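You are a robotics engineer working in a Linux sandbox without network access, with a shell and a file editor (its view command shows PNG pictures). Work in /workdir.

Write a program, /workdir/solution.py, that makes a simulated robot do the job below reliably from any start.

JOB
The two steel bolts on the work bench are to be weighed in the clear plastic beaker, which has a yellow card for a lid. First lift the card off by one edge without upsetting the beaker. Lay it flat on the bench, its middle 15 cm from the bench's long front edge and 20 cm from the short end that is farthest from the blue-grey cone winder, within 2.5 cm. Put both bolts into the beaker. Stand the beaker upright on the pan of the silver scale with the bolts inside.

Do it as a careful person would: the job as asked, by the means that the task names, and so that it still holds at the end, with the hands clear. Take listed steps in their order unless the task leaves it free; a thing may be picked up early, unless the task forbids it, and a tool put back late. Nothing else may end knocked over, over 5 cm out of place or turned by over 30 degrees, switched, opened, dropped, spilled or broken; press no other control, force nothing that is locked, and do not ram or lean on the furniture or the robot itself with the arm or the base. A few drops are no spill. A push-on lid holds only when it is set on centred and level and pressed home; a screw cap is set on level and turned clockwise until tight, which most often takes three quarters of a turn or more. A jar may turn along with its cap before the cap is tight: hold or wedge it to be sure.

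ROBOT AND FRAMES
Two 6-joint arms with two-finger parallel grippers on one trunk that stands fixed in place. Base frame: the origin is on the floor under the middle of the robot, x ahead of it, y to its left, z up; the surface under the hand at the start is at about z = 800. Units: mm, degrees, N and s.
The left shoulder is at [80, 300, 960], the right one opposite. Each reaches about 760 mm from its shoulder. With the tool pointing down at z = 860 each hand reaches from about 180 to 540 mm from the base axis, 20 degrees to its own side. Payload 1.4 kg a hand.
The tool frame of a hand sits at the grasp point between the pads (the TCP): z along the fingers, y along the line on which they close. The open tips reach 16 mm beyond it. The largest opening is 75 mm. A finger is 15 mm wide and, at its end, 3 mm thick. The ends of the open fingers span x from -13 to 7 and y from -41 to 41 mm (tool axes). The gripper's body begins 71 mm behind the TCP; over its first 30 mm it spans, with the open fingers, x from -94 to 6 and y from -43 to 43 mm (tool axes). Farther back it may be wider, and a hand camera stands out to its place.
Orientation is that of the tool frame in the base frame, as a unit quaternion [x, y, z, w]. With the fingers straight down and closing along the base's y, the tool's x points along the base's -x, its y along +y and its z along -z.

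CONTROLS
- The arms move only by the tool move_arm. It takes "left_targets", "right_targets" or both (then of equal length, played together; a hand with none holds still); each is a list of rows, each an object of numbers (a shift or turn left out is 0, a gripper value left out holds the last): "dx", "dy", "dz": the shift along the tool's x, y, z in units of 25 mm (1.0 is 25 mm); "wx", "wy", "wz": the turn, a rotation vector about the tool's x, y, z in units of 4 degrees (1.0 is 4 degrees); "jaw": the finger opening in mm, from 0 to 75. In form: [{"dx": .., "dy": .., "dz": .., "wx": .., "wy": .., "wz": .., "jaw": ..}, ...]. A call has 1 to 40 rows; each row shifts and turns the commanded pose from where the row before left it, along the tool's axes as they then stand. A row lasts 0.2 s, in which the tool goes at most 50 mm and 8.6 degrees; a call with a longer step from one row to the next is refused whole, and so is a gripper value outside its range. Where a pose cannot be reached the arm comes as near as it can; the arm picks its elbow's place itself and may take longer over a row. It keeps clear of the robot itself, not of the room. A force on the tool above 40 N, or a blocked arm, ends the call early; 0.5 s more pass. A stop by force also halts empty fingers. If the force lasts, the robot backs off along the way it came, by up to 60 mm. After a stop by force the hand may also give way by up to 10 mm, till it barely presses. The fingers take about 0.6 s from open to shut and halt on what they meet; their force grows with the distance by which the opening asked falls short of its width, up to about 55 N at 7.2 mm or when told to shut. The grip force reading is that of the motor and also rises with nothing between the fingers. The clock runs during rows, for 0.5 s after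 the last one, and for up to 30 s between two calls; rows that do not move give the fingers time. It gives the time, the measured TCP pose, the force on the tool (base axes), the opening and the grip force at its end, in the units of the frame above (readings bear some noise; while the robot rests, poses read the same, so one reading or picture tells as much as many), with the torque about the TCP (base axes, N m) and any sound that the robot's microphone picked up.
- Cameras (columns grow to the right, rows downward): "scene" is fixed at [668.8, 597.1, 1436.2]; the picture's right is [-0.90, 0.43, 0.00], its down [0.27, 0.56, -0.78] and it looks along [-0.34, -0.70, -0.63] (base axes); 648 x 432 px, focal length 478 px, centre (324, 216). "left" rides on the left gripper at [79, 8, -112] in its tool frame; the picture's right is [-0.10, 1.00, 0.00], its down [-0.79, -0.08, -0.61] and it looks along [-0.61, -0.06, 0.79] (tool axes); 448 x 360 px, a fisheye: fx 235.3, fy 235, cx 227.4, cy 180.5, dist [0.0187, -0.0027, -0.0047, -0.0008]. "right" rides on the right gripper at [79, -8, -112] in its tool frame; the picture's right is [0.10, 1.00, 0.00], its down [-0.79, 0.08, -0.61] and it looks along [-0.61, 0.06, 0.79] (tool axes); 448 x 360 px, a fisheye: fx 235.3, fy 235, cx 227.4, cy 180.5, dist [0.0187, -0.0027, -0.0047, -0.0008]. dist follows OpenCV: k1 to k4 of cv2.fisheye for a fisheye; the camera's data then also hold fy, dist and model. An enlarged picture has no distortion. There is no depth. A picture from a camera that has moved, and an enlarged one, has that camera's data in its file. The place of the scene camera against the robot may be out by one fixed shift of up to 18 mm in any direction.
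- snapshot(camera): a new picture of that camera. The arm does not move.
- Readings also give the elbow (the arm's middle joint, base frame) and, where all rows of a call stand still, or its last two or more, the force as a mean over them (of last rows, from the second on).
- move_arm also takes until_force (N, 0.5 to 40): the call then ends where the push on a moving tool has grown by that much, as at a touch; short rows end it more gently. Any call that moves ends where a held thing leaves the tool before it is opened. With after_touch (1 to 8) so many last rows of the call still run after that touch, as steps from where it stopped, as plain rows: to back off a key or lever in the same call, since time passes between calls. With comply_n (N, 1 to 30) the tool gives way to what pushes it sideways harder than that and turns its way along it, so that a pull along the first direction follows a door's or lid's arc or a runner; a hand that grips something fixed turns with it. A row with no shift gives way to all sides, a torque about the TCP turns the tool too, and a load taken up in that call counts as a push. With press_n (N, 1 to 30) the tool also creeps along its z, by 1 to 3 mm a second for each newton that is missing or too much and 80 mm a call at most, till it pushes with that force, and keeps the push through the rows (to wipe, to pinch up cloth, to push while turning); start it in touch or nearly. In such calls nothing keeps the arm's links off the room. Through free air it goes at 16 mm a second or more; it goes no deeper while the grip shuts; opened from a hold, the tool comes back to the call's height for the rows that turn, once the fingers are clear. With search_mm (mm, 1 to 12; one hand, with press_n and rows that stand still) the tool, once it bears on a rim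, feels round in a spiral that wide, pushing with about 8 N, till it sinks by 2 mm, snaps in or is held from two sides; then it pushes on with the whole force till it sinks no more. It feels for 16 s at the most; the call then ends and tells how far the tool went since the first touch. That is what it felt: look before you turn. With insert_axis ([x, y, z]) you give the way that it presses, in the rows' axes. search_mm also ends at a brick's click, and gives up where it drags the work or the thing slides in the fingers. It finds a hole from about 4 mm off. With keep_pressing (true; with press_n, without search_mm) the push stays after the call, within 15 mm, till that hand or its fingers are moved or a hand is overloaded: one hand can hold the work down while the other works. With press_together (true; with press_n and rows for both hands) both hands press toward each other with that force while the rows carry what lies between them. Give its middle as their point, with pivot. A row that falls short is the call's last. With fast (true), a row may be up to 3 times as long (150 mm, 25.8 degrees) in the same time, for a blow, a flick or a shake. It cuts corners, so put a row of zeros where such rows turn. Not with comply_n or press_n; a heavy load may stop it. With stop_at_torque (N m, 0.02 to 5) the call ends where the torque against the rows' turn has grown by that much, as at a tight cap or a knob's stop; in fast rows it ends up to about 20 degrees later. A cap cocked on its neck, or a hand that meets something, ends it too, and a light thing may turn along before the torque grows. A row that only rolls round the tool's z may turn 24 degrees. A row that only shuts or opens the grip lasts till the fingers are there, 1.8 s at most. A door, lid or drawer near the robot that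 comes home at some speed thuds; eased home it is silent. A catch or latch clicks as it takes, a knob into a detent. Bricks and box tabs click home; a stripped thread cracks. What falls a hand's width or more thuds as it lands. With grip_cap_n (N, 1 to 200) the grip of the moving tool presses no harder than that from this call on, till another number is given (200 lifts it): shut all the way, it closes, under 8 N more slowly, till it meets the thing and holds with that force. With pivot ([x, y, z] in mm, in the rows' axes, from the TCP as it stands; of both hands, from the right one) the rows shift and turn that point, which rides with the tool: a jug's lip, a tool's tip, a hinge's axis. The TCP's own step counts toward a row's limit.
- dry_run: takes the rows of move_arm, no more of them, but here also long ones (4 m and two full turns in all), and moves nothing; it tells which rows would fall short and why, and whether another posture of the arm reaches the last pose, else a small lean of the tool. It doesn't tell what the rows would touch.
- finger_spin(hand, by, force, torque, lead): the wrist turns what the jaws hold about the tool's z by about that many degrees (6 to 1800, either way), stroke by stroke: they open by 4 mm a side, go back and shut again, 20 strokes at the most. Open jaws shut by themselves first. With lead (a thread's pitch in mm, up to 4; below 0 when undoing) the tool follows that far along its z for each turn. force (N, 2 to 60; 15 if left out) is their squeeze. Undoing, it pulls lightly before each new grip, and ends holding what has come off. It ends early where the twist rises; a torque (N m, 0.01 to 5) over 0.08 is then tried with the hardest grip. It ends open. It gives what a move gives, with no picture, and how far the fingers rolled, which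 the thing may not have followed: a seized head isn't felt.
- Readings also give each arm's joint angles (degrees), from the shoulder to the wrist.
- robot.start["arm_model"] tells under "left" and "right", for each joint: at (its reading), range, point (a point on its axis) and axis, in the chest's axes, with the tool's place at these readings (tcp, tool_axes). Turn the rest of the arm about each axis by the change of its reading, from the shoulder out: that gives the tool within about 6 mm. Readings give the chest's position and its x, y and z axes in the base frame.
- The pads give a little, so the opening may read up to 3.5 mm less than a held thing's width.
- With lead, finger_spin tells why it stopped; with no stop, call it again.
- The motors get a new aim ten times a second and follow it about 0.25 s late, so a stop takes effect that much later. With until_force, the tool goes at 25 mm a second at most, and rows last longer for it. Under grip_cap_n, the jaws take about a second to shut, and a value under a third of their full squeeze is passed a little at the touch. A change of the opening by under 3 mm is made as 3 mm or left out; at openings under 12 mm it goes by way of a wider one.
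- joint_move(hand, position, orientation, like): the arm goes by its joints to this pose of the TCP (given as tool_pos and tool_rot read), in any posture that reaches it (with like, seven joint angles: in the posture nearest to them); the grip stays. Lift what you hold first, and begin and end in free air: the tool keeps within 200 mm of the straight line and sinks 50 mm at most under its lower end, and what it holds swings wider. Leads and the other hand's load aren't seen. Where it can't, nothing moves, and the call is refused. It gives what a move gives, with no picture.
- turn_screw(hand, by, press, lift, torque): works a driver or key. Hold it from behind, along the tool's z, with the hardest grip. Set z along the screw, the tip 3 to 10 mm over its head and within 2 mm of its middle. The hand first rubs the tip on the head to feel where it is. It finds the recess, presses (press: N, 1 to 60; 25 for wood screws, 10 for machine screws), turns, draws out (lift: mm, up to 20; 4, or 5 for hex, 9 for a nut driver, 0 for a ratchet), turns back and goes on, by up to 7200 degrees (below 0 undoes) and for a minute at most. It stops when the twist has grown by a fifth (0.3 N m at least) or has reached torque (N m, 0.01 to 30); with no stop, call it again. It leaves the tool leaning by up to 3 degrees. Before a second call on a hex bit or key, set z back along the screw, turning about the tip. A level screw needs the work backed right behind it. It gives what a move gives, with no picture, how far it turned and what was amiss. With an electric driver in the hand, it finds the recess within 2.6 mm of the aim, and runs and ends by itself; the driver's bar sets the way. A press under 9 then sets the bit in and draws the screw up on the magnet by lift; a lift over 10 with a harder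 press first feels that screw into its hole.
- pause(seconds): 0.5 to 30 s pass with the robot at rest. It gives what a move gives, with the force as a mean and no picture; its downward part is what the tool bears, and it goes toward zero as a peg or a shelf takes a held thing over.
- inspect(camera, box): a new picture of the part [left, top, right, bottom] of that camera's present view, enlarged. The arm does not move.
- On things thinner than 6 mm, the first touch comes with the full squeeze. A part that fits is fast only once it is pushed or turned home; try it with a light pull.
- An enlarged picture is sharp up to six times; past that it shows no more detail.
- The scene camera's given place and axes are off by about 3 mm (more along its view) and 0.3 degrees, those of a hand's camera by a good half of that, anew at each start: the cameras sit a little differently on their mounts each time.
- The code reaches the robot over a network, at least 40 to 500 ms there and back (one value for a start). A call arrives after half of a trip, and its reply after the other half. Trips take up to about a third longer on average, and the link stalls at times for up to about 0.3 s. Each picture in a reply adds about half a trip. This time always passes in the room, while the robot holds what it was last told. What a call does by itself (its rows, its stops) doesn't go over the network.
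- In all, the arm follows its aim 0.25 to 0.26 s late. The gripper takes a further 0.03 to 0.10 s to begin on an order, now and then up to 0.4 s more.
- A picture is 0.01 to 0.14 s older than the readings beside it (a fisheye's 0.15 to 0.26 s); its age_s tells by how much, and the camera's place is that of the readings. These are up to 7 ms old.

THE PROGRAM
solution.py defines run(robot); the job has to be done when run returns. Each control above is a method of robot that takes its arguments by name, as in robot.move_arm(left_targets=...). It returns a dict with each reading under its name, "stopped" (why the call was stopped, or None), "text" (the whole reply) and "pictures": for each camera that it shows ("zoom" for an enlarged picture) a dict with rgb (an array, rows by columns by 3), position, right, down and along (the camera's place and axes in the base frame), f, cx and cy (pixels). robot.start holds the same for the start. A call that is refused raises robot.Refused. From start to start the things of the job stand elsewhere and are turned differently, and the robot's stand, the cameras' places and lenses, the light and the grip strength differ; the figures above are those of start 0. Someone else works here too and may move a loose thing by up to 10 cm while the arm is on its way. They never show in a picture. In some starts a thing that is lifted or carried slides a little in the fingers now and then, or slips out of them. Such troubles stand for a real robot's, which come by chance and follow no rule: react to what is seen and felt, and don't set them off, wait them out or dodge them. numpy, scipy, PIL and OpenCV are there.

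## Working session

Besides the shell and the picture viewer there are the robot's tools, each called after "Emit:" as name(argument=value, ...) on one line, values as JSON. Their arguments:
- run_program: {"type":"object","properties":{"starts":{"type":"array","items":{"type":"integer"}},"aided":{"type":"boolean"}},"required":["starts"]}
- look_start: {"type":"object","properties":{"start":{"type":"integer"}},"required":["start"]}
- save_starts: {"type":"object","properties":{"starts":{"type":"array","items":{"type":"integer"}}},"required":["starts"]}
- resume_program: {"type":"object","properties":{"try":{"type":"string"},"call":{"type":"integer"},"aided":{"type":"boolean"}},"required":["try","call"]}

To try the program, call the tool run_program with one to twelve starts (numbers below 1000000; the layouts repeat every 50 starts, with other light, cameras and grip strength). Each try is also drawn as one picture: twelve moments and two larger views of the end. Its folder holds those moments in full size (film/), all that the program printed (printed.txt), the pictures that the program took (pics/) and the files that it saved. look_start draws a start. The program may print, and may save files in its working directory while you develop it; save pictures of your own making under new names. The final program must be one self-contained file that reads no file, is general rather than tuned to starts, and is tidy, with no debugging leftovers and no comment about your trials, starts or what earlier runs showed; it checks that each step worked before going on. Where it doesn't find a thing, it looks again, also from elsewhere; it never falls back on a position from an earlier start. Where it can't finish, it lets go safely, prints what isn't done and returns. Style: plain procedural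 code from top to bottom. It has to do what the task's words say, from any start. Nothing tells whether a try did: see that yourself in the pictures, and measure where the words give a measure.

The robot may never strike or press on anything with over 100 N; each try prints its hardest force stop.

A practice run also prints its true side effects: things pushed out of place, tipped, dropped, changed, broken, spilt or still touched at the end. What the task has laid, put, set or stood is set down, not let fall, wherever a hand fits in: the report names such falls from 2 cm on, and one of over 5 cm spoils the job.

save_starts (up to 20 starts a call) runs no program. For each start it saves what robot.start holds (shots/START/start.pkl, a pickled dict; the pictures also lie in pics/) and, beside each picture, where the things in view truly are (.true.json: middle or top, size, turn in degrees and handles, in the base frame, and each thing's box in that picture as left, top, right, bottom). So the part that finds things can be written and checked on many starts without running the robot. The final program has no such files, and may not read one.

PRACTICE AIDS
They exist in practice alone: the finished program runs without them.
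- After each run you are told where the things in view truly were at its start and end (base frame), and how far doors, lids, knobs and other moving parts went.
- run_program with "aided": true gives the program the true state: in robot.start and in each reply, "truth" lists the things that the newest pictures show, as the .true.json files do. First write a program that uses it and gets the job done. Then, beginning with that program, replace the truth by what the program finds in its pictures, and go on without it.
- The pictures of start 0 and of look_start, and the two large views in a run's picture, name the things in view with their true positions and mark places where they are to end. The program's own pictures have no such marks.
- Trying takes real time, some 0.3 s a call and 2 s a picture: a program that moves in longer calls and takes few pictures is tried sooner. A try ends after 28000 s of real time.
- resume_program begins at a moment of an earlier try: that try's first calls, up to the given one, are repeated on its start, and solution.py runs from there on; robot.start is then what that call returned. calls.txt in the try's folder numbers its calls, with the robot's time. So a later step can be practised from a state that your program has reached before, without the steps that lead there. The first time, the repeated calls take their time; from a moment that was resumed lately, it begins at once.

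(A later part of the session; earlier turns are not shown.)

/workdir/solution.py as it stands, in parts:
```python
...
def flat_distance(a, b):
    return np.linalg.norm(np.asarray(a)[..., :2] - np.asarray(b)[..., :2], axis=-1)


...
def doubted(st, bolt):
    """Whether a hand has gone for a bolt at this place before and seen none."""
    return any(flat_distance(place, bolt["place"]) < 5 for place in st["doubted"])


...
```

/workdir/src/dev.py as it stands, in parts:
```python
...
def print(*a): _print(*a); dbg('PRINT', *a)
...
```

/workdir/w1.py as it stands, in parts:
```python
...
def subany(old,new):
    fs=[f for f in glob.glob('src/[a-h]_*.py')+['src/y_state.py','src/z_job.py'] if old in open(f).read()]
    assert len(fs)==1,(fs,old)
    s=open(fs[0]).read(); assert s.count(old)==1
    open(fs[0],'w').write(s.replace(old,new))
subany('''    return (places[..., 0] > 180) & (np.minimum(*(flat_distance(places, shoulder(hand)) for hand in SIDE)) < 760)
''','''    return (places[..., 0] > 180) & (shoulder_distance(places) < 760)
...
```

```bash
cd /workdir && python3 k8.py 026 027; python3 final.py; ls runs/027_start12045/pics | grep zoom.png | tail -3
```

```text
-beaker shift 65 med -1.63 -5.00@027/11020[150] -4.92@027/3068[112] -4.34@027/10012[133] -3.89@027/6078[164] -3.26@027/3068[94]
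-bolt shift 26 med -2.50 -9.32@027/3068[123] -7.69@027/4081[137] -7.50@027/12045[106] -6.94@027/3068[83] -5.90@027/11020[123]
-cpu 13 med -16.63 -28.41@026/42[209] -19.83@027/4081[208] -19.24@027/5075[196] -19.02@027/2066[203] -18.41@027/1092[187]
-slide 13 med 0.00 -1.00@027/1092[168] -1.00@027/12045[200] -1.00@027/9007[165] -0.00@026/42[189] -0.00@027/2066[177]
card in place s 14 med 1.00 0.89@027/5075[53] 0.99@027/1092[47] 0.99@027/9007[47] 1.00@026/42[69] 1.00@027/10012[47]
find beaker scene 66 med 0.73 0.56@026/42[178] 0.56@026/42[95] 0.56@027/4081[170] 0.57@026/42[142] 0.58@027/4081[200]
find card hand 2 med 0.97 0.97@027/2066[78] 0.98@027/2066[198]
find card scene 70 med 1.00 0.00@027/2066[193] 0.00@027/2066[193] 0.00@027/2066[73] 0.00@027/2066[73] 0.53@027/2066[193]
find scale scene 52 med 0.81 0.61@027/11020[187] 0.62@027/11020[179] 0.63@027/11020[153] 0.63@027/11020[34] 0.67@027/10012[136]
identify hand 27 med 0.61 0.51@027/10012[112] 0.52@027/7005[84] 0.55@027/1092[119] 0.55@027/1092[87] 0.57@026/42[150]
identify scene 69 med 0.69 0.39@027/2066[44] 0.40@026/42[42] 0.41@026/42[103] 0.55@026/42[101] 0.57@026/42[146]
sight beaker 65 med 0.66 0.51@027/11020[150] 0.52@027/11020[137] 0.54@027/10012[93] 0.54@027/4081[176] 0.54@027/5075[164]
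slide score 13 med 0.35 0.26@027/5075[178] 0.29@026/42[189] 0.33@027/2066[177] 0.33@027/4081[189] 0.33@027/7005[166]
1616 lines
240_zoom.png
244_zoom.png
248_zoom.png
```

View /workdir/runs/027_start12045/film.png

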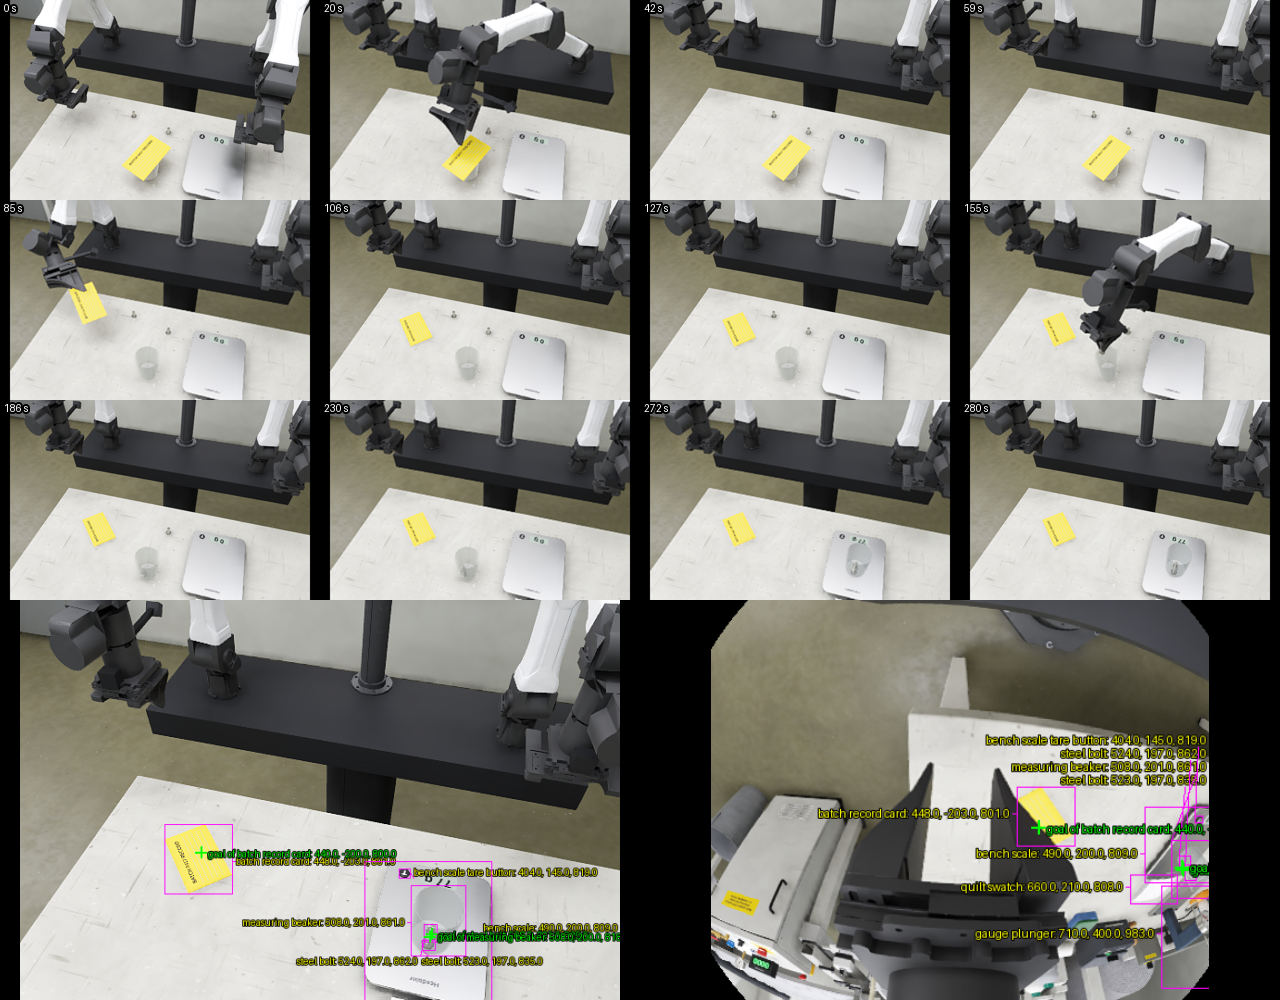

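```bash
cd /workdir && grep -h -B2 'bolt shift' runs/027_start3068/notes.txt runs/027_start4081/notes.txt runs/027_start12045/notes.txt | cut -c1-170; grep -n -A12 'def sight_bolt' src/f_afind.py; grep -h 'find card' runs/027_start2066/notes.txt | cut -c1-120
cat > w5.py <<'EOF'
import glob,re,numpy as np
d=[];fits=[]
for f in sorted(glob.glob('runs/02[0267]_*/notes.txt')):
    L=open(f).read().split('\n')
    for i,l in enumerate(L):
        if 'bolt shift' in l:
            v=[float(x) for x in re.findall(r'-?\d+\.?\d*',l[l.rindex('['):l.rindex(']')])]; d.append((np.linalg.norm(v),f.split('/')[1]))
print(len(d),[(round(a,1),b) for a,b in sorted(d)[-10:]])
EOF
python3 w5.py
```

```text
[79] bolt plan left [310.3 -58.6 800. ] None
[83] identify left [314.4 -64.2 800. ] 0.57 0.57 0.06
[83] bolt shift [ 4.1 -5.6  0. ] None
--
[119] bolt plan left [ 292.1 -170.3  800. ] None
[123] identify left [ 293.6 -179.4  800. ] 0.61 0.61 0.08
[123] bolt shift [ 1.5 -9.2  0. ] None
--
[81] bolt plan left [342.3  34.5 800. ] None
[85] identify left [342.7  33.7 800. ] 0.64 0.64 0.04
[85] bolt shift [ 0.4 -0.8  0. ] None
--
[133] bolt plan right [295.4  80.7 800. ] None
[137] identify right [298.9  87.5 800. ] 0.57 0.57 0.09
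[137] bolt shift [3.6 6.8 0. ] None
--
[99] bolt plan left [ 373.2 -104.   800. ] None
[106] identify left [ 374.9 -111.3  800. ] 0.64 0.64 0.06
[106] bolt shift [ 1.7 -7.3  0. ] None
--
[143] bolt plan left [412.7  31.8 800. ] None
[147] identify left [409.   30.1 800. ] 0.72 0.72 0.05
[147] bolt shift [-3.8 -1.7  0. ] None
153:def sight_bolt(st, hand, bolt):
154-    """By how much the hand's camera sees a bolt off its noted place; None if it is not there."""
155-    seen = identify_bolt(st, hand, bolt["place"])
156-    if seen and flat_distance(seen["place"], bolt["place"]) < 10:
157-        dbg('bolt shift', seen["place"] - bolt["place"], seen["axis"])
158-        return across_sight(seen["view"], seen["place"] + UP * 10, bolt["place"] + UP * 10)
159-    if doubted(st, bolt):
160-        return np.zeros(3)
161-    st["doubted"].append(bolt["place"])
162-    return None
163-
164-
165-def sight_beaker(st, hand):
[6] find card scene 1.0 [470.5 -62.7 885.3 174. ]
[32] find card scene 1.0 [470.7 -62.6 885.3 174. ]
[38] find card scene 1.0 [465.1 -66.8 885.3 174. ]
[73] find card scene 0.53 [ 499.1 -251.2  800.    24. ]
[73] find card scene 0.0 None
[73] find card scene 0.0 None
[78] find card right 0.97 [ 496.2 -253.2  800.    23.6]
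[193] find card scene 0.53 [ 499.1 -251.2  800.    24. ]
[193] find card scene 0.0 None
[193] find card scene 0.0 None
[198] find card right 0.98 [ 495.4 -253.4  800.    23.6]
77 [(np.float64(5.6), '027_start6078'), (np.float64(5.8), '020_start33'), (np.float64(5.9), '027_start11020'), (np.float64(6.2), '022_start1'), (np.float64(6.2), '020_start32'), (np.float64(6.9), '027_start3068'), (np.float64(7.5), '027_start12045'), (np.float64(7.7), '027_start4081'), (np.float64(8.8), '020_start31'), (np.float64(9.3), '027_start3068')]
```

```bash
cd /workdir && cat > w6.py <<'EOF'
exec(open('w1.py').read().split("subany('''")[0])
subany('''    if seen and flat_distance(seen["place"], bolt["place"]) < 10:
''','''    if seen and flat_distance(seen["place"], bolt["place"]) < (18 if doubted(st, bolt) else 10):
''')
subany('''    """Whether a hand has gone for a bolt at this place before and seen none."""
''','''    """Whether a hand has gone for a bolt before and not seen it right at this place."""
''')
EOF
python3 w6.py && python3 final.py && cp solution.py sol_v4.py && grep -c 'open(\|pickle\|truth' solution.py; tail -22 solution.py
```

```text
1616 lines
0
            dead_ends += isinstance(trouble, DeadEnd)
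            if dead_ends == 2:
                break
    return False


def run(robot):
    st = new_state(robot)
    card = ("laying the card at its place", card_step, 7)
    bolts = ("putting both bolts into the beaker", bolts_step, 12)
    beaker = ("standing the beaker on the scale", beaker_step, 7)
    done = {part: False for part, _, _ in (card, bolts, beaker)}
    if work_at(st, survey_step, 4):
        # The card and the beaker come twice: they may have been moved in the meantime.
        for part, step, rounds in (card, bolts, beaker, card, beaker):
            done[part] = work_at(st, step, rounds)
            if not done[part]:
                break
    work_at(st, rest_step, 3)
    for part, holds in done.items():
        if not holds:
            print("Not done:", part)
```

Emit:
run_program(starts=[20315,31427,45932,58133,67219,73648,84202,91741,105523,226836,347909,568014])

```text
start 20315: the program ran to its end; ended at 242 s after 196 calls; force stops 0; side effects: none; picture: runs/028_start20315/film.png
truly, at the start (base frame, mm): batch record card middle [472.0, -56.0, 886.0], turned 164.0 degrees; work bench top top [520.0, 300.0, 800.0], turned -90.0 degrees; steel bolt middle [368.0, -144.0, 813.0], turned 6.0 degrees; measuring beaker middle [472.0, -56.0, 843.0], turned 164.0 degrees; steel bolt middle [347.0, -87.0, 813.0], turned 83.0 degrees; bench scale pan top [508.0, 150.0, 818.0], turned -90.0 degrees; bench scale middle [490.0, 150.0, 809.0], turned -90.0 degrees; bench scale tare button middle [404.0, 95.0, 819.0], slid to -0.0 (shut 0.0, open 2.0); thickness gauge needle middle [676.0, 347.0, 935.0], turned to 298.8 degrees (shut -5.0, open 305.0); quilt swatch middle [660.0, 160.0, 808.0]; gauge plunger middle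 [710.0, 350.0, 983.0], slid to 49.8 (shut 0.0, open 50.0); nearly empty cone middle [660.0, 540.0, 884.0], turned 50.0 degrees; quilt swatch middle [420.0, 700.0, 811.0]
truly, at the end (base frame, mm): batch record card middle [444.0, -248.0, 801.0], turned 117.0 degrees; work bench top top [520.0, 300.0, 800.0], turned -90.0 degrees; steel bolt middle [508.0, 157.0, 862.0], turned 34.0 degrees; measuring beaker middle [505.0, 154.0, 861.0], turned -173.0 degrees; steel bolt middle [507.0, 157.0, 835.0], turned 99.0 degrees; bench scale pan top [508.0, 150.0, 818.0], turned -90.0 degrees; bench scale tare button middle [404.0, 95.0, 819.0], slid to -0.0 (shut 0.0, open 2.0); bench scale middle [490.0, 150.0, 809.0], turned -90.0 degrees; gauge plunger middle [710.0, 350.0, 983.0], slid to 49.8 (shut 0.0, open 50.0)
truly, parts that move: bench scale tare button slides from 0 (shut) to 2 (open) mm: -0 at the start, -0 to -0 on the way, -0 at the end; thickness gauge needle turns from -5 (shut) to 305 (open) degrees: 298.8 at the start, 298.8 to 298.8 on the way, 298.8 at the end; gauge plunger slides from 0 (shut) to 50 (open) mm: 49.8 at the start, 49.8 to 49.8 on the way, 49.8 at the end; print button slides from 0 (shut) to 5 (open) mm: -0 at the start, -0 to -0 on the way, -0 at the end; printer lid turns from 0 (shut) to 105 (open) degrees: -0 at the start, -0 to -0 on the way, -0 at the end

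start 31427: the program ran to its end; ended at 267 s after 188 calls; force stops 0; side effects: none; picture: runs/028_start31427/film.png
truly, at the start (base frame, mm): batch record card middle [422.0, 49.0, 886.0], turned -52.0 degrees; work bench top top [520.0, 350.0, 800.0], turned -90.0 degrees; steel bolt middle [508.0, -92.0, 813.0], turned -127.0 degrees; measuring beaker middle [422.0, 49.0, 843.0], turned -52.0 degrees; steel bolt middle [384.0, -60.0, 813.0], turned 68.0 degrees; bench scale pan top [508.0, 200.0, 818.0], turned -90.0 degrees; bench scale middle [490.0, 200.0, 809.0], turned -90.0 degrees; bench scale tare button middle [404.0, 145.0, 819.0], slid to -0.0 (shut 0.0, open 2.0); quilt swatch middle [660.0, 210.0, 808.0]; thickness gauge needle middle [676.0, 397.0, 935.0], turned to 298.8 degrees (shut -5.0, open 305.0); gauge plunger middle [710.0, 400.0, 983.0], slid to 49.8 (shut 0.0, open 50.0); nearly empty cone middle [660.0, 590.0, 884.0], turned 50.0 degrees
truly, at the end (base frame, mm): batch record card middle [444.0, -204.0, 801.0], turned -107.0 degrees; work bench top top [520.0, 350.0, 800.0], turned -90.0 degrees; steel bolt middle [489.0, 199.0, 835.0], turned -85.0 degrees; measuring beaker middle [502.0, 199.0, 861.0], turned -33.0 degrees; steel bolt middle [514.0, 201.0, 829.0], turned 85.0 degrees; bench scale pan top [508.0, 200.0, 818.0], turned -90.0 degrees; bench scale tare button middle [404.0, 145.0, 819.0], slid to -0.0 (shut 0.0, open 2.0); bench scale middle [490.0, 200.0, 809.0], turned -90.0 degrees; quilt swatch middle [660.0, 210.0, 808.0]
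truly, parts that move: bench scale tare button slides from 0 (shut) to 2 (open) mm: -0 at the start, -0 to -0 on the way, -0 at the end; thickness gauge needle turns from -5 (shut) to 305 (open) degrees: 298.8 at the start, 298.8 to 298.8 on the way, 298.8 at the end; gauge plunger slides from 0 (shut) to 50 (open) mm: 49.8 at the start, 49.8 to 49.8 on the way, 49.8 at the end; print button slides from 0 (shut) to 5 (open) mm: -0 at the start, -0 to -0 on the way, -0 at the end; printer lid turns from 0 (shut) to 105 (open) degrees: -0 at the start, -0 to -0 on the way, -0 at the end

start 45932: the program ran to its end; ended at 262 s after 215 calls; force stops 0; side effects: none; picture: runs/028_start45932/film.png
truly, at the start (base frame, mm): batch record card middle [553.0, 95.0, 886.0], turned -130.0 degrees; work bench top top [470.0, 400.0, 800.0], turned -90.0 degrees; steel bolt middle [320.0, -52.0, 813.0], turned -108.0 degrees; measuring beaker middle [553.0, 95.0, 843.0], turned -130.0 degrees; steel bolt middle [439.0, 6.0, 813.0], turned 156.0 degrees; bench scale pan top [458.0, 250.0, 818.0], turned -90.0 degrees; bench scale middle [440.0, 250.0, 809.0], turned -90.0 degrees; bench scale tare button middle [354.0, 195.0, 819.0], slid to -0.0 (shut 0.0, open 2.0); quilt swatch middle [610.0, 260.0, 808.0]; thickness gauge needle middle [626.0, 447.0, 935.0], turned to 298.8 degrees (shut -5.0, open 305.0); gauge plunger middle [660.0, 450.0, 983.0], slid to 49.8 (shut 0.0, open 50.0); nearly empty cone middle [610.0, 640.0, 884.0], turned 50.0 degrees; sponge middle [760.0, 90.0, 816.0]
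truly, at the end (base frame, mm): batch record card middle [394.0, -148.0, 801.0], turned -125.0 degrees; work bench top top [470.0, 400.0, 800.0], turned -90.0 degrees; steel bolt middle [460.0, 253.0, 838.0], turned -75.0 degrees; measuring beaker middle [455.0, 250.0, 861.0], turned -114.0 degrees; steel bolt middle [442.0, 261.0, 835.0], turned -175.0 degrees; bench scale pan top [458.0, 250.0, 818.0], turned -90.0 degrees; bench scale tare button middle [354.0, 195.0, 819.0], slid to -0.0 (shut 0.0, open 2.0); bench scale middle [440.0, 250.0, 809.0], turned -90.0 degrees; quilt swatch middle [610.0, 260.0, 808.0]; gauge plunger middle [660.0, 450.0, 983.0], slid to 49.8 (shut 0.0, open 50.0)
truly, parts that move: bench scale tare button slides from 0 (shut) to 2 (open) mm: -0 at the start, -0 to -0 on the way, -0 at the end; thickness gauge needle turns from -5 (shut) to 305 (open) degrees: 298.8 at the start, 298.8 to 298.8 on the way, 298.8 at the end; gauge plunger slides from 0 (shut) to 50 (open) mm: 49.8 at the start, 49.8 to 49.8 on the way, 49.8 at the end; printer lid turns from 0 (shut) to 105 (open) degrees: -0 at the start, -0 to -0 on the way, -0 at the end; print button slides from 0 (shut) to 5 (open) mm: -0 at the start, -0 to -0 on the way, -0 at the end

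start 58133: the program ran to its end; ended at 345 s after 241 calls; force stops 0; side effects: none; picture: runs/028_start58133/film.png
truly, at the start (base frame, mm): batch record card middle [613.0, -43.0, 886.0], turned 2.0 degrees; work bench top top [520.0, 350.0, 800.0], turned -90.0 degrees; steel bolt middle [401.0, -64.0, 813.0], turned 175.0 degrees; measuring beaker middle [613.0, -43.0, 843.0], turned 2.0 degrees; steel bolt middle [528.0, 73.0, 813.0], turned -102.0 degrees; bench scale pan top [508.0, 200.0, 818.0], turned -90.0 degrees; bench scale middle [490.0, 200.0, 809.0], turned -90.0 degrees; bench scale tare button middle [404.0, 145.0, 819.0], slid to -0.0 (shut 0.0, open 2.0); quilt swatch middle [660.0, 210.0, 808.0]; thickness gauge needle middle [676.0, 397.0, 935.0], turned to 298.8 degrees (shut -5.0, open 305.0); gauge plunger middle [710.0, 400.0, 983.0], slid to 49.8 (shut 0.0, open 50.0); nearly empty cone middle [660.0, 590.0, 884.0], turned 50.0 degrees
truly, at the end (base frame, mm): batch record card middle [445.0, -202.0, 801.0], turned -3.0 degrees; work bench top top [520.0, 350.0, 800.0], turned -90.0 degrees; steel bolt middle [496.0, 190.0, 835.0], turned -95.0 degrees; measuring beaker middle [505.0, 199.0, 861.0], turned 43.0 degrees; steel bolt middle [516.0, 208.0, 829.0], turned 26.0 degrees; bench scale pan top [508.0, 200.0, 818.0], turned -90.0 degrees; bench scale tare button middle [404.0, 145.0, 819.0], slid to -0.0 (shut 0.0, open 2.0); bench scale middle [490.0, 200.0, 809.0], turned -90.0 degrees; quilt swatch middle [660.0, 210.0, 808.0]
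truly, parts that move: bench scale tare button slides from 0 (shut) to 2 (open) mm: -0 at the start, -0 to -0 on the way, -0 at the end; thickness gauge needle turns from -5 (shut) to 305 (open) degrees: 298.8 at the start, 298.8 to 298.8 on the way, 298.8 at the end; gauge plunger slides from 0 (shut) to 50 (open) mm: 49.8 at the start, 49.8 to 49.8 on the way, 49.8 at the end; print button slides from 0 (shut) to 5 (open) mm: -0 at the start, -0 to -0 on the way, -0 at the end; printer lid turns from 0 (shut) to 105 (open) degrees: -0 at the start, -0 to -0 on the way, -0 at the end

start 67219: the program ran to its end; ended at 234 s after 190 calls; force stops 0; side effects: none; picture: runs/028_start67219/film.png
truly, at the start (base frame, mm): batch record card middle [459.0, -3.0, 886.0], turned 161.0 degrees; work bench top top [520.0, 350.0, 800.0], turned -90.0 degrees; steel bolt middle [346.0, 32.0, 813.0], turned -158.0 degrees; measuring beaker middle [459.0, -3.0, 843.0], turned 161.0 degrees; steel bolt middle [431.0, 77.0, 813.0], turned 19.0 degrees; bench scale pan top [508.0, 200.0, 818.0], turned -90.0 degrees; bench scale middle [490.0, 200.0, 809.0], turned -90.0 degrees; bench scale tare button middle [404.0, 145.0, 819.0], slid to -0.0 (shut 0.0, open 2.0); quilt swatch middle [660.0, 210.0, 808.0]; thickness gauge needle middle [676.0, 397.0, 935.0], turned to 298.8 degrees (shut -5.0, open 305.0); gauge plunger middle [710.0, 400.0, 983.0], slid to 49.8 (shut 0.0, open 50.0); nearly empty cone middle [660.0, 590.0, 884.0], turned 50.0 degrees
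truly, at the end (base frame, mm): batch record card middle [443.0, -200.0, 801.0], turned 164.0 degrees; work bench top top [520.0, 350.0, 800.0], turned -90.0 degrees; steel bolt middle [512.0, 199.0, 835.0], turned -128.0 degrees; measuring beaker middle [507.0, 200.0, 861.0], turned -175.0 degrees; steel bolt middle [499.0, 198.0, 829.0], turned 1.0 degrees; bench scale pan top [508.0, 200.0, 818.0], turned -90.0 degrees; bench scale tare button middle [404.0, 145.0, 819.0], slid to -0.0 (shut 0.0, open 2.0); bench scale middle [490.0, 200.0, 809.0], turned -90.0 degrees; quilt swatch middle [660.0, 210.0, 808.0]; gauge plunger middle [710.0, 400.0, 983.0], slid to 49.8 (shut 0.0, open 50.0)
truly, parts that move: bench scale tare button slides from 0 (shut) to 2 (open) mm: -0 at the start, -0 to -0 on the way, -0 at the end; thickness gauge needle turns from -5 (shut) to 305 (open) degrees: 298.8 at the start, 298.8 to 298.8 on the way, 298.8 at the end; gauge plunger slides from 0 (shut) to 50 (open) mm: 49.8 at the start, 49.8 to 49.8 on the way, 49.8 at the end; print button slides from 0 (shut) to 5 (open) mm: -0 at the start, -0 to -0 on the way, -0 at the end; printer lid turns from 0 (shut) to 105 (open) degrees: -0 at the start, -0 to -0 on the way, -0 at the end

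start 73648: the program ran to its end; ended at 263 s after 217 calls; force stops 0; side effects: none; picture: runs/028_start73648/film.png
truly, at the start (base frame, mm): batch record card middle [602.0, -39.0, 886.0], turned -136.0 degrees; work bench top top [620.0, 350.0, 800.0], turned -90.0 degrees; steel bolt middle [409.0, -150.0, 813.0], turned 84.0 degrees; measuring beaker middle [602.0, -39.0, 843.0], turned -136.0 degrees; steel bolt middle [443.0, -34.0, 813.0], turned -96.0 degrees; bench scale pan top [608.0, 200.0, 818.0], turned -90.0 degrees; bench scale tare button middle [504.0, 145.0, 819.0], slid to -0.0 (shut 0.0, open 2.0); bench scale middle [590.0, 200.0, 809.0], turned -90.0 degrees; quilt swatch middle [760.0, 210.0, 808.0]; gauge plunger middle [810.0, 400.0, 983.0], slid to 49.8 (shut 0.0, open 50.0)
truly, at the end (base frame, mm): batch record card middle [544.0, -204.0, 801.0], turned -167.0 degrees; work bench top top [620.0, 350.0, 800.0], turned -90.0 degrees; steel bolt middle [609.0, 200.0, 835.0], turned 125.0 degrees; measuring beaker middle [607.0, 199.0, 861.0], turned -97.0 degrees; steel bolt middle [608.0, 200.0, 862.0], turned -76.0 degrees; bench scale pan top [608.0, 200.0, 818.0], turned -90.0 degrees; bench scale tare button middle [504.0, 145.0, 819.0], slid to -0.0 (shut 0.0, open 2.0); bench scale middle [590.0, 200.0, 809.0], turned -90.0 degrees
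truly, parts that move: bench scale tare button slides from 0 (shut) to 2 (open) mm: -0 at the start, -0 to -0 on the way, -0 at the end; gauge plunger slides from 0 (shut) to 50 (open) mm: 49.8 at the start, 49.8 to 49.8 on the way, 49.8 at the end; print button slides from 0 (shut) to 5 (open) mm: -0 at the start, -0 to -0 on the way, -0 at the end; thickness gauge needle turns from -5 (shut) to 305 (open) degrees: 298.8 at the start, 298.8 to 298.8 on the way, 298.8 at the end; printer lid turns from 0 (shut) to 105 (open) degrees: -0 at the start, -0 to -0 on the way, -0 at the end

start 84202: the program ran to its end; ended at 264 s after 219 calls; force stops 0; side effects: none; picture: runs/028_start84202/film.png
truly, at the start (base frame, mm): batch record card middle [609.0, 15.0, 886.0], turned -158.0 degrees; work bench top top [620.0, 350.0, 800.0], turned -90.0 degrees; steel bolt middle [451.0, -40.0, 813.0], turned 157.0 degrees; measuring beaker middle [609.0, 15.0, 843.0], turned -158.0 degrees; steel bolt middle [424.0, 106.0, 813.0], turned 38.0 degrees; bench scale pan top [608.0, 200.0, 818.0], turned -90.0 degrees; bench scale tare button middle [504.0, 145.0, 819.0], slid to -0.0 (shut 0.0, open 2.0); bench scale middle [590.0, 200.0, 809.0], turned -90.0 degrees; quilt swatch middle [760.0, 210.0, 808.0]; thickness gauge needle middle [776.0, 397.0, 935.0], turned to 298.8 degrees (shut -5.0, open 305.0); gauge plunger middle [810.0, 400.0, 983.0], slid to 49.8 (shut 0.0, open 50.0)
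truly, at the end (base frame, mm): batch record card middle [543.0, -199.0, 801.0], turned -154.0 degrees; work bench top top [620.0, 350.0, 800.0], turned -90.0 degrees; steel bolt middle [598.0, 214.0, 829.0], turned -65.0 degrees; measuring beaker middle [609.0, 202.0, 861.0], turned -141.0 degrees; steel bolt middle [623.0, 200.0, 835.0], turned 70.0 degrees; bench scale pan top [608.0, 200.0, 818.0], turned -90.0 degrees; bench scale tare button middle [504.0, 145.0, 819.0], slid to -0.0 (shut 0.0, open 2.0); bench scale middle [590.0, 200.0, 809.0], turned -90.0 degrees
truly, parts that move: bench scale tare button slides from 0 (shut) to 2 (open) mm: -0 at the start, -0 to -0 on the way, -0 at the end; thickness gauge needle turns from -5 (shut) to 305 (open) degrees: 298.8 at the start, 298.8 to 298.8 on the way, 298.8 at the end; gauge plunger slides from 0 (shut) to 50 (open) mm: 49.8 at the start, 49.8 to 49.8 on the way, 49.8 at the end; print button slides from 0 (shut) to 5 (open) mm: -0 at the start, -0 to -0 on the way, -0 at the end; printer lid turns from 0 (shut) to 105 (open) degrees: -0 at the start, -0 to -0 on the way, -0 at the end

start 91741: the program ran to its end; ended at 360 s after 239 calls; force stops 0; side effects: none; picture: runs/028_start91741/film.png
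truly, at the start (base frame, mm): batch record card middle [668.0, -55.0, 886.0], turned 51.0 degrees; work bench top top [570.0, 300.0, 800.0], turned -90.0 degrees; steel bolt middle [426.0, -145.0, 813.0], turned -104.0 degrees; measuring beaker middle [668.0, -55.0, 843.0], turned 51.0 degrees; steel bolt middle [418.0, -28.0, 813.0], turned 138.0 degrees; bench scale pan top [558.0, 150.0, 818.0], turned -90.0 degrees; bench scale middle [540.0, 150.0, 809.0], turned -90.0 degrees; bench scale tare button middle [454.0, 95.0, 819.0], slid to -0.0 (shut 0.0, open 2.0); thickness gauge needle middle [726.0, 347.0, 935.0], turned to 298.8 degrees (shut -5.0, open 305.0); quilt swatch middle [710.0, 160.0, 808.0]; gauge plunger middle [760.0, 350.0, 983.0], slid to 49.8 (shut 0.0, open 50.0); nearly empty cone middle [710.0, 540.0, 884.0], turned 50.0 degrees; quilt swatch middle [470.0, 700.0, 811.0]
truly, at the end (base frame, mm): batch record card middle [487.0, -249.0, 801.0], turned 37.0 degrees; work bench top top [570.0, 300.0, 800.0], turned -90.0 degrees; steel bolt middle [567.0, 162.0, 837.0], turned -78.0 degrees; measuring beaker middle [560.0, 153.0, 861.0], turned 77.0 degrees; steel bolt middle [555.0, 145.0, 835.0], turned 152.0 degrees; bench scale pan top [558.0, 150.0, 818.0], turned -90.0 degrees; bench scale tare button middle [454.0, 95.0, 819.0], slid to -0.0 (shut 0.0, open 2.0); bench scale middle [540.0, 150.0, 809.0], turned -90.0 degrees; quilt swatch middle [470.0, 700.0, 811.0]
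truly, parts that move: bench scale tare button slides from 0 (shut) to 2 (open) mm: -0 at the start, -0 to -0 on the way, -0 at the end; thickness gauge needle turns from -5 (shut) to 305 (open) degrees: 298.8 at the start, 298.8 to 298.8 on the way, 298.8 at the end; gauge plunger slides from 0 (shut) to 50 (open) mm: 49.8 at the start, 49.8 to 49.8 on the way, 49.8 at the end; print button slides from 0 (shut) to 5 (open) mm: -0 at the start, -0 to -0 on the way, -0 at the end; printer lid turns from 0 (shut) to 105 (open) degrees: -0 at the start, -0 to -0 on the way, -0 at the end

start 105523: the program ran to its end; ended at 282 s after 226 calls; force stops 0; side effects: none; picture: runs/028_start105523/film.png
truly, at the start (base frame, mm): batch record card middle [662.0, -8.0, 886.0], turned -174.0 degrees; work bench top top [570.0, 400.0, 800.0], turned -90.0 degrees; steel bolt middle [418.0, -21.0, 813.0], turned 175.0 degrees; measuring beaker middle [662.0, -8.0, 843.0], turned -174.0 degrees; steel bolt middle [377.0, 190.0, 813.0], turned 126.0 degrees; bench scale pan top [558.0, 250.0, 818.0], turned -90.0 degrees; bench scale tare button middle [454.0, 195.0, 819.0], slid to -0.0 (shut 0.0, open 2.0); bench scale middle [540.0, 250.0, 809.0], turned -90.0 degrees; quilt swatch middle [710.0, 260.0, 808.0]; thickness gauge needle middle [726.0, 447.0, 935.0], turned to 298.8 degrees (shut -5.0, open 305.0); gauge plunger middle [760.0, 450.0, 983.0], slid to 49.8 (shut 0.0, open 50.0)
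truly, at the end (base frame, mm): batch record card middle [486.0, -150.0, 801.0], turned -176.0 degrees; work bench top top [570.0, 400.0, 800.0], turned -90.0 degrees; steel bolt middle [546.0, 242.0, 829.0], turned 58.0 degrees; measuring beaker middle [556.0, 251.0, 861.0], turned -123.0 degrees; steel bolt middle [571.0, 243.0, 835.0], turned 102.0 degrees; bench scale pan top [558.0, 250.0, 818.0], turned -90.0 degrees; bench scale tare button middle [454.0, 195.0, 819.0], slid to -0.0 (shut 0.0, open 2.0); bench scale middle [540.0, 250.0, 809.0], turned -90.0 degrees
truly, parts that move: bench scale tare button slides from 0 (shut) to 2 (open) mm: -0 at the start, -0 to -0 on the way, -0 at the end; thickness gauge needle turns from -5 (shut) to 305 (open) degrees: 298.8 at the start, 298.8 to 298.8 on the way, 298.8 at the end; gauge plunger slides from 0 (shut) to 50 (open) mm: 49.8 at the start, 49.8 to 49.8 on the way, 49.8 at the end; printer lid turns from 0 (shut) to 105 (open) degrees: -0 at the start, -0 to -0 on the way, -0 at the end; print button slides from 0 (shut) to 5 (open) mm: -0 at the start, -0 to -0 on the way, -0 at the end

start 226836: the program ran to its end; ended at 318 s after 235 calls; force stops 0; side effects: none; picture: runs/028_start226836/film.png
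truly, at the start (base frame, mm): batch record card middle [607.0, -16.0, 886.0], turned -18.0 degrees; work bench top top [520.0, 300.0, 800.0], turned -90.0 degrees; steel bolt middle [342.0, -172.0, 813.0], turned 108.0 degrees; measuring beaker middle [607.0, -16.0, 843.0], turned -18.0 degrees; steel bolt middle [484.0, -136.0, 813.0], turned -154.0 degrees; bench scale pan top [508.0, 150.0, 818.0], turned -90.0 degrees; bench scale middle [490.0, 150.0, 809.0], turned -90.0 degrees; bench scale tare button middle [404.0, 95.0, 819.0], slid to -0.0 (shut 0.0, open 2.0); thickness gauge needle middle [676.0, 347.0, 935.0], turned to 298.8 degrees (shut -5.0, open 305.0); quilt swatch middle [660.0, 160.0, 808.0]; gauge plunger middle [710.0, 350.0, 983.0], slid to 49.8 (shut 0.0, open 50.0); nearly empty cone middle [660.0, 540.0, 884.0], turned 50.0 degrees; quilt swatch middle [420.0, 700.0, 811.0]
truly, at the end (base frame, mm): batch record card middle [441.0, -254.0, 801.0], turned 38.0 degrees; work bench top top [520.0, 300.0, 800.0], turned -90.0 degrees; steel bolt middle [495.0, 146.0, 829.0], turned 104.0 degrees; measuring beaker middle [507.0, 150.0, 861.0], turned 12.0 degrees; steel bolt middle [520.0, 152.0, 839.0], turned -88.0 degrees; bench scale pan top [508.0, 150.0, 818.0], turned -90.0 degrees; bench scale tare button middle [404.0, 95.0, 819.0], slid to -0.0 (shut 0.0, open 2.0); bench scale middle [490.0, 150.0, 809.0], turned -90.0 degrees; gauge plunger middle [710.0, 350.0, 983.0], slid to 49.8 (shut 0.0, open 50.0)
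truly, parts that move: bench scale tare button slides from 0 (shut) to 2 (open) mm: -0 at the start, -0 to -0 on the way, -0 at the end; thickness gauge needle turns from -5 (shut) to 305 (open) degrees: 298.8 at the start, 298.8 to 298.8 on the way, 298.8 at the end; gauge plunger slides from 0 (shut) to 50 (open) mm: 49.8 at the start, 49.8 to 49.8 on the way, 49.8 at the end; printer lid turns from 0 (shut) to 105 (open) degrees: -0 at the start, -0 to -0 on the way, -0 at the end; print button slides from 0 (shut) to 5 (open) mm: -0 at the start, -0 to -0 on the way, -0 at the end

start 347909: the program ran to its end; ended at 281 s after 193 calls; force stops 0; side effects: none; picture: runs/028_start347909/film.png
truly, at the start (base frame, mm): batch record card middle [522.0, -25.0, 886.0], turned -147.0 degrees; work bench top top [570.0, 350.0, 800.0], turned -90.0 degrees; steel bolt middle [377.0, -187.0, 813.0], turned 108.0 degrees; measuring beaker middle [522.0, -25.0, 843.0], turned -147.0 degrees; steel bolt middle [405.0, 114.0, 813.0], turned -44.0 degrees; bench scale pan top [558.0, 200.0, 818.0], turned -90.0 degrees; bench scale tare button middle [454.0, 145.0, 819.0], slid to -0.0 (shut 0.0, open 2.0); bench scale middle [540.0, 200.0, 809.0], turned -90.0 degrees; quilt swatch middle [710.0, 210.0, 808.0]; thickness gauge needle middle [726.0, 397.0, 935.0], turned to 298.8 degrees (shut -5.0, open 305.0); gauge plunger middle [760.0, 400.0, 983.0], slid to 49.8 (shut 0.0, open 50.0); nearly empty cone middle [710.0, 590.0, 884.0], turned 50.0 degrees
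truly, at the end (base frame, mm): batch record card middle [493.0, -199.0, 801.0], turned -152.0 degrees; work bench top top [570.0, 350.0, 800.0], turned -90.0 degrees; steel bolt middle [540.0, 197.0, 835.0], turned 125.0 degrees; measuring beaker middle [556.0, 201.0, 861.0], turned -124.0 degrees; steel bolt middle [568.0, 190.0, 829.0], turned 140.0 degrees; bench scale pan top [558.0, 200.0, 818.0], turned -90.0 degrees; bench scale tare button middle [454.0, 145.0, 819.0], slid to -0.0 (shut 0.0, open 2.0); bench scale middle [540.0, 200.0, 809.0], turned -90.0 degrees
truly, parts that move: bench scale tare button slides from 0 (shut) to 2 (open) mm: -0 at the start, -0 to -0 on the way, -0 at the end; thickness gauge needle turns from -5 (shut) to 305 (open) degrees: 298.8 at the start, 298.8 to 298.8 on the way, 298.8 at the end; gauge plunger slides from 0 (shut) to 50 (open) mm: 49.8 at the start, 49.8 to 49.8 on the way, 49.8 at the end; printer lid turns from 0 (shut) to 105 (open) degrees: -0 at the start, -0 to -0 on the way, -0 at the end

start 568014: the program ran to its end; ended at 239 s after 193 calls; force stops 0; side effects: none; picture: runs/028_start568014/film.png
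truly, at the start (base frame, mm): batch record card middle [440.0, -6.0, 886.0], turned -89.0 degrees; work bench top top [570.0, 300.0, 800.0], turned -90.0 degrees; steel bolt middle [394.0, -131.0, 813.0], turned -75.0 degrees; measuring beaker middle [440.0, -6.0, 843.0], turned -89.0 degrees; steel bolt middle [446.0, -67.0, 813.0], turned -105.0 degrees; bench scale pan top [558.0, 150.0, 818.0], turned -90.0 degrees; bench scale middle [540.0, 150.0, 809.0], turned -90.0 degrees; bench scale tare button middle [454.0, 95.0, 819.0], slid to -0.0 (shut 0.0, open 2.0); thickness gauge needle middle [726.0, 347.0, 935.0], turned to 298.8 degrees (shut -5.0, open 305.0); quilt swatch middle [710.0, 160.0, 808.0]; gauge plunger middle [760.0, 350.0, 983.0], slid to 49.8 (shut 0.0, open 50.0); nearly empty cone middle [710.0, 540.0, 884.0], turned 50.0 degrees; quilt swatch middle [470.0, 700.0, 811.0]
truly, at the end (base frame, mm): batch record card middle [492.0, -248.0, 801.0], turned -142.0 degrees; work bench top top [570.0, 300.0, 800.0], turned -90.0 degrees; steel bolt middle [545.0, 140.0, 829.0], turned 12.0 degrees; measuring beaker middle [556.0, 150.0, 861.0], turned -70.0 degrees; steel bolt middle [569.0, 149.0, 829.0], turned -59.0 degrees; bench scale pan top [558.0, 150.0, 818.0], turned -90.0 degrees; bench scale tare button middle [454.0, 95.0, 819.0], slid to -0.0 (shut 0.0, open 2.0); bench scale middle [540.0, 150.0, 809.0], turned -90.0 degrees; quilt swatch middle [470.0, 700.0, 811.0]
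truly, parts that move: bench scale tare button slides from 0 (shut) to 2 (open) mm: -0 at the start, -0 to -0 on the way, -0 at the end; thickness gauge needle turns from -5 (shut) to 305 (open) degrees: 298.8 at the start, 298.8 to 298.8 on the way, 298.8 at the end; gauge plunger slides from 0 (shut) to 50 (open) mm: 49.8 at the start, 49.8 to 49.8 on the way, 49.8 at the end; printer lid turns from 0 (shut) to 105 (open) degrees: -0 at the start, -0 to -0 on the way, -0 at the end
```

```bash
cd /workdir && for d in runs/028_*; do cmp -s $d/solution.py solution.py && echo -n "same " ; wc -c < $d/printed.txt; done | sort | uniq -c; python3 -c "import ast;ast.parse(open('solution.py').read())"
```

```text
     12 same 0
```

View /workdir/runs/028_start91741/film.png

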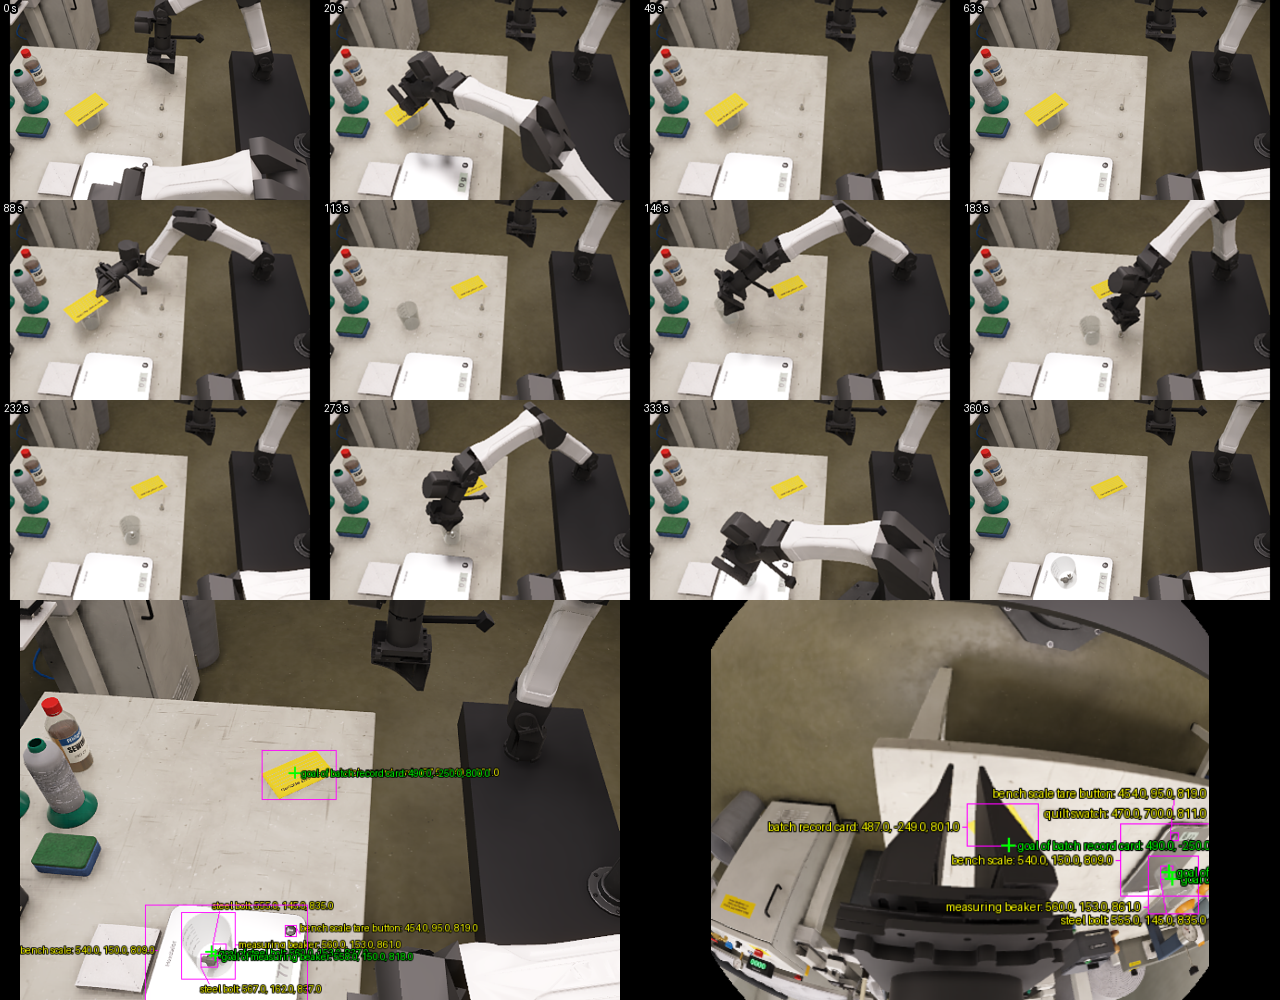

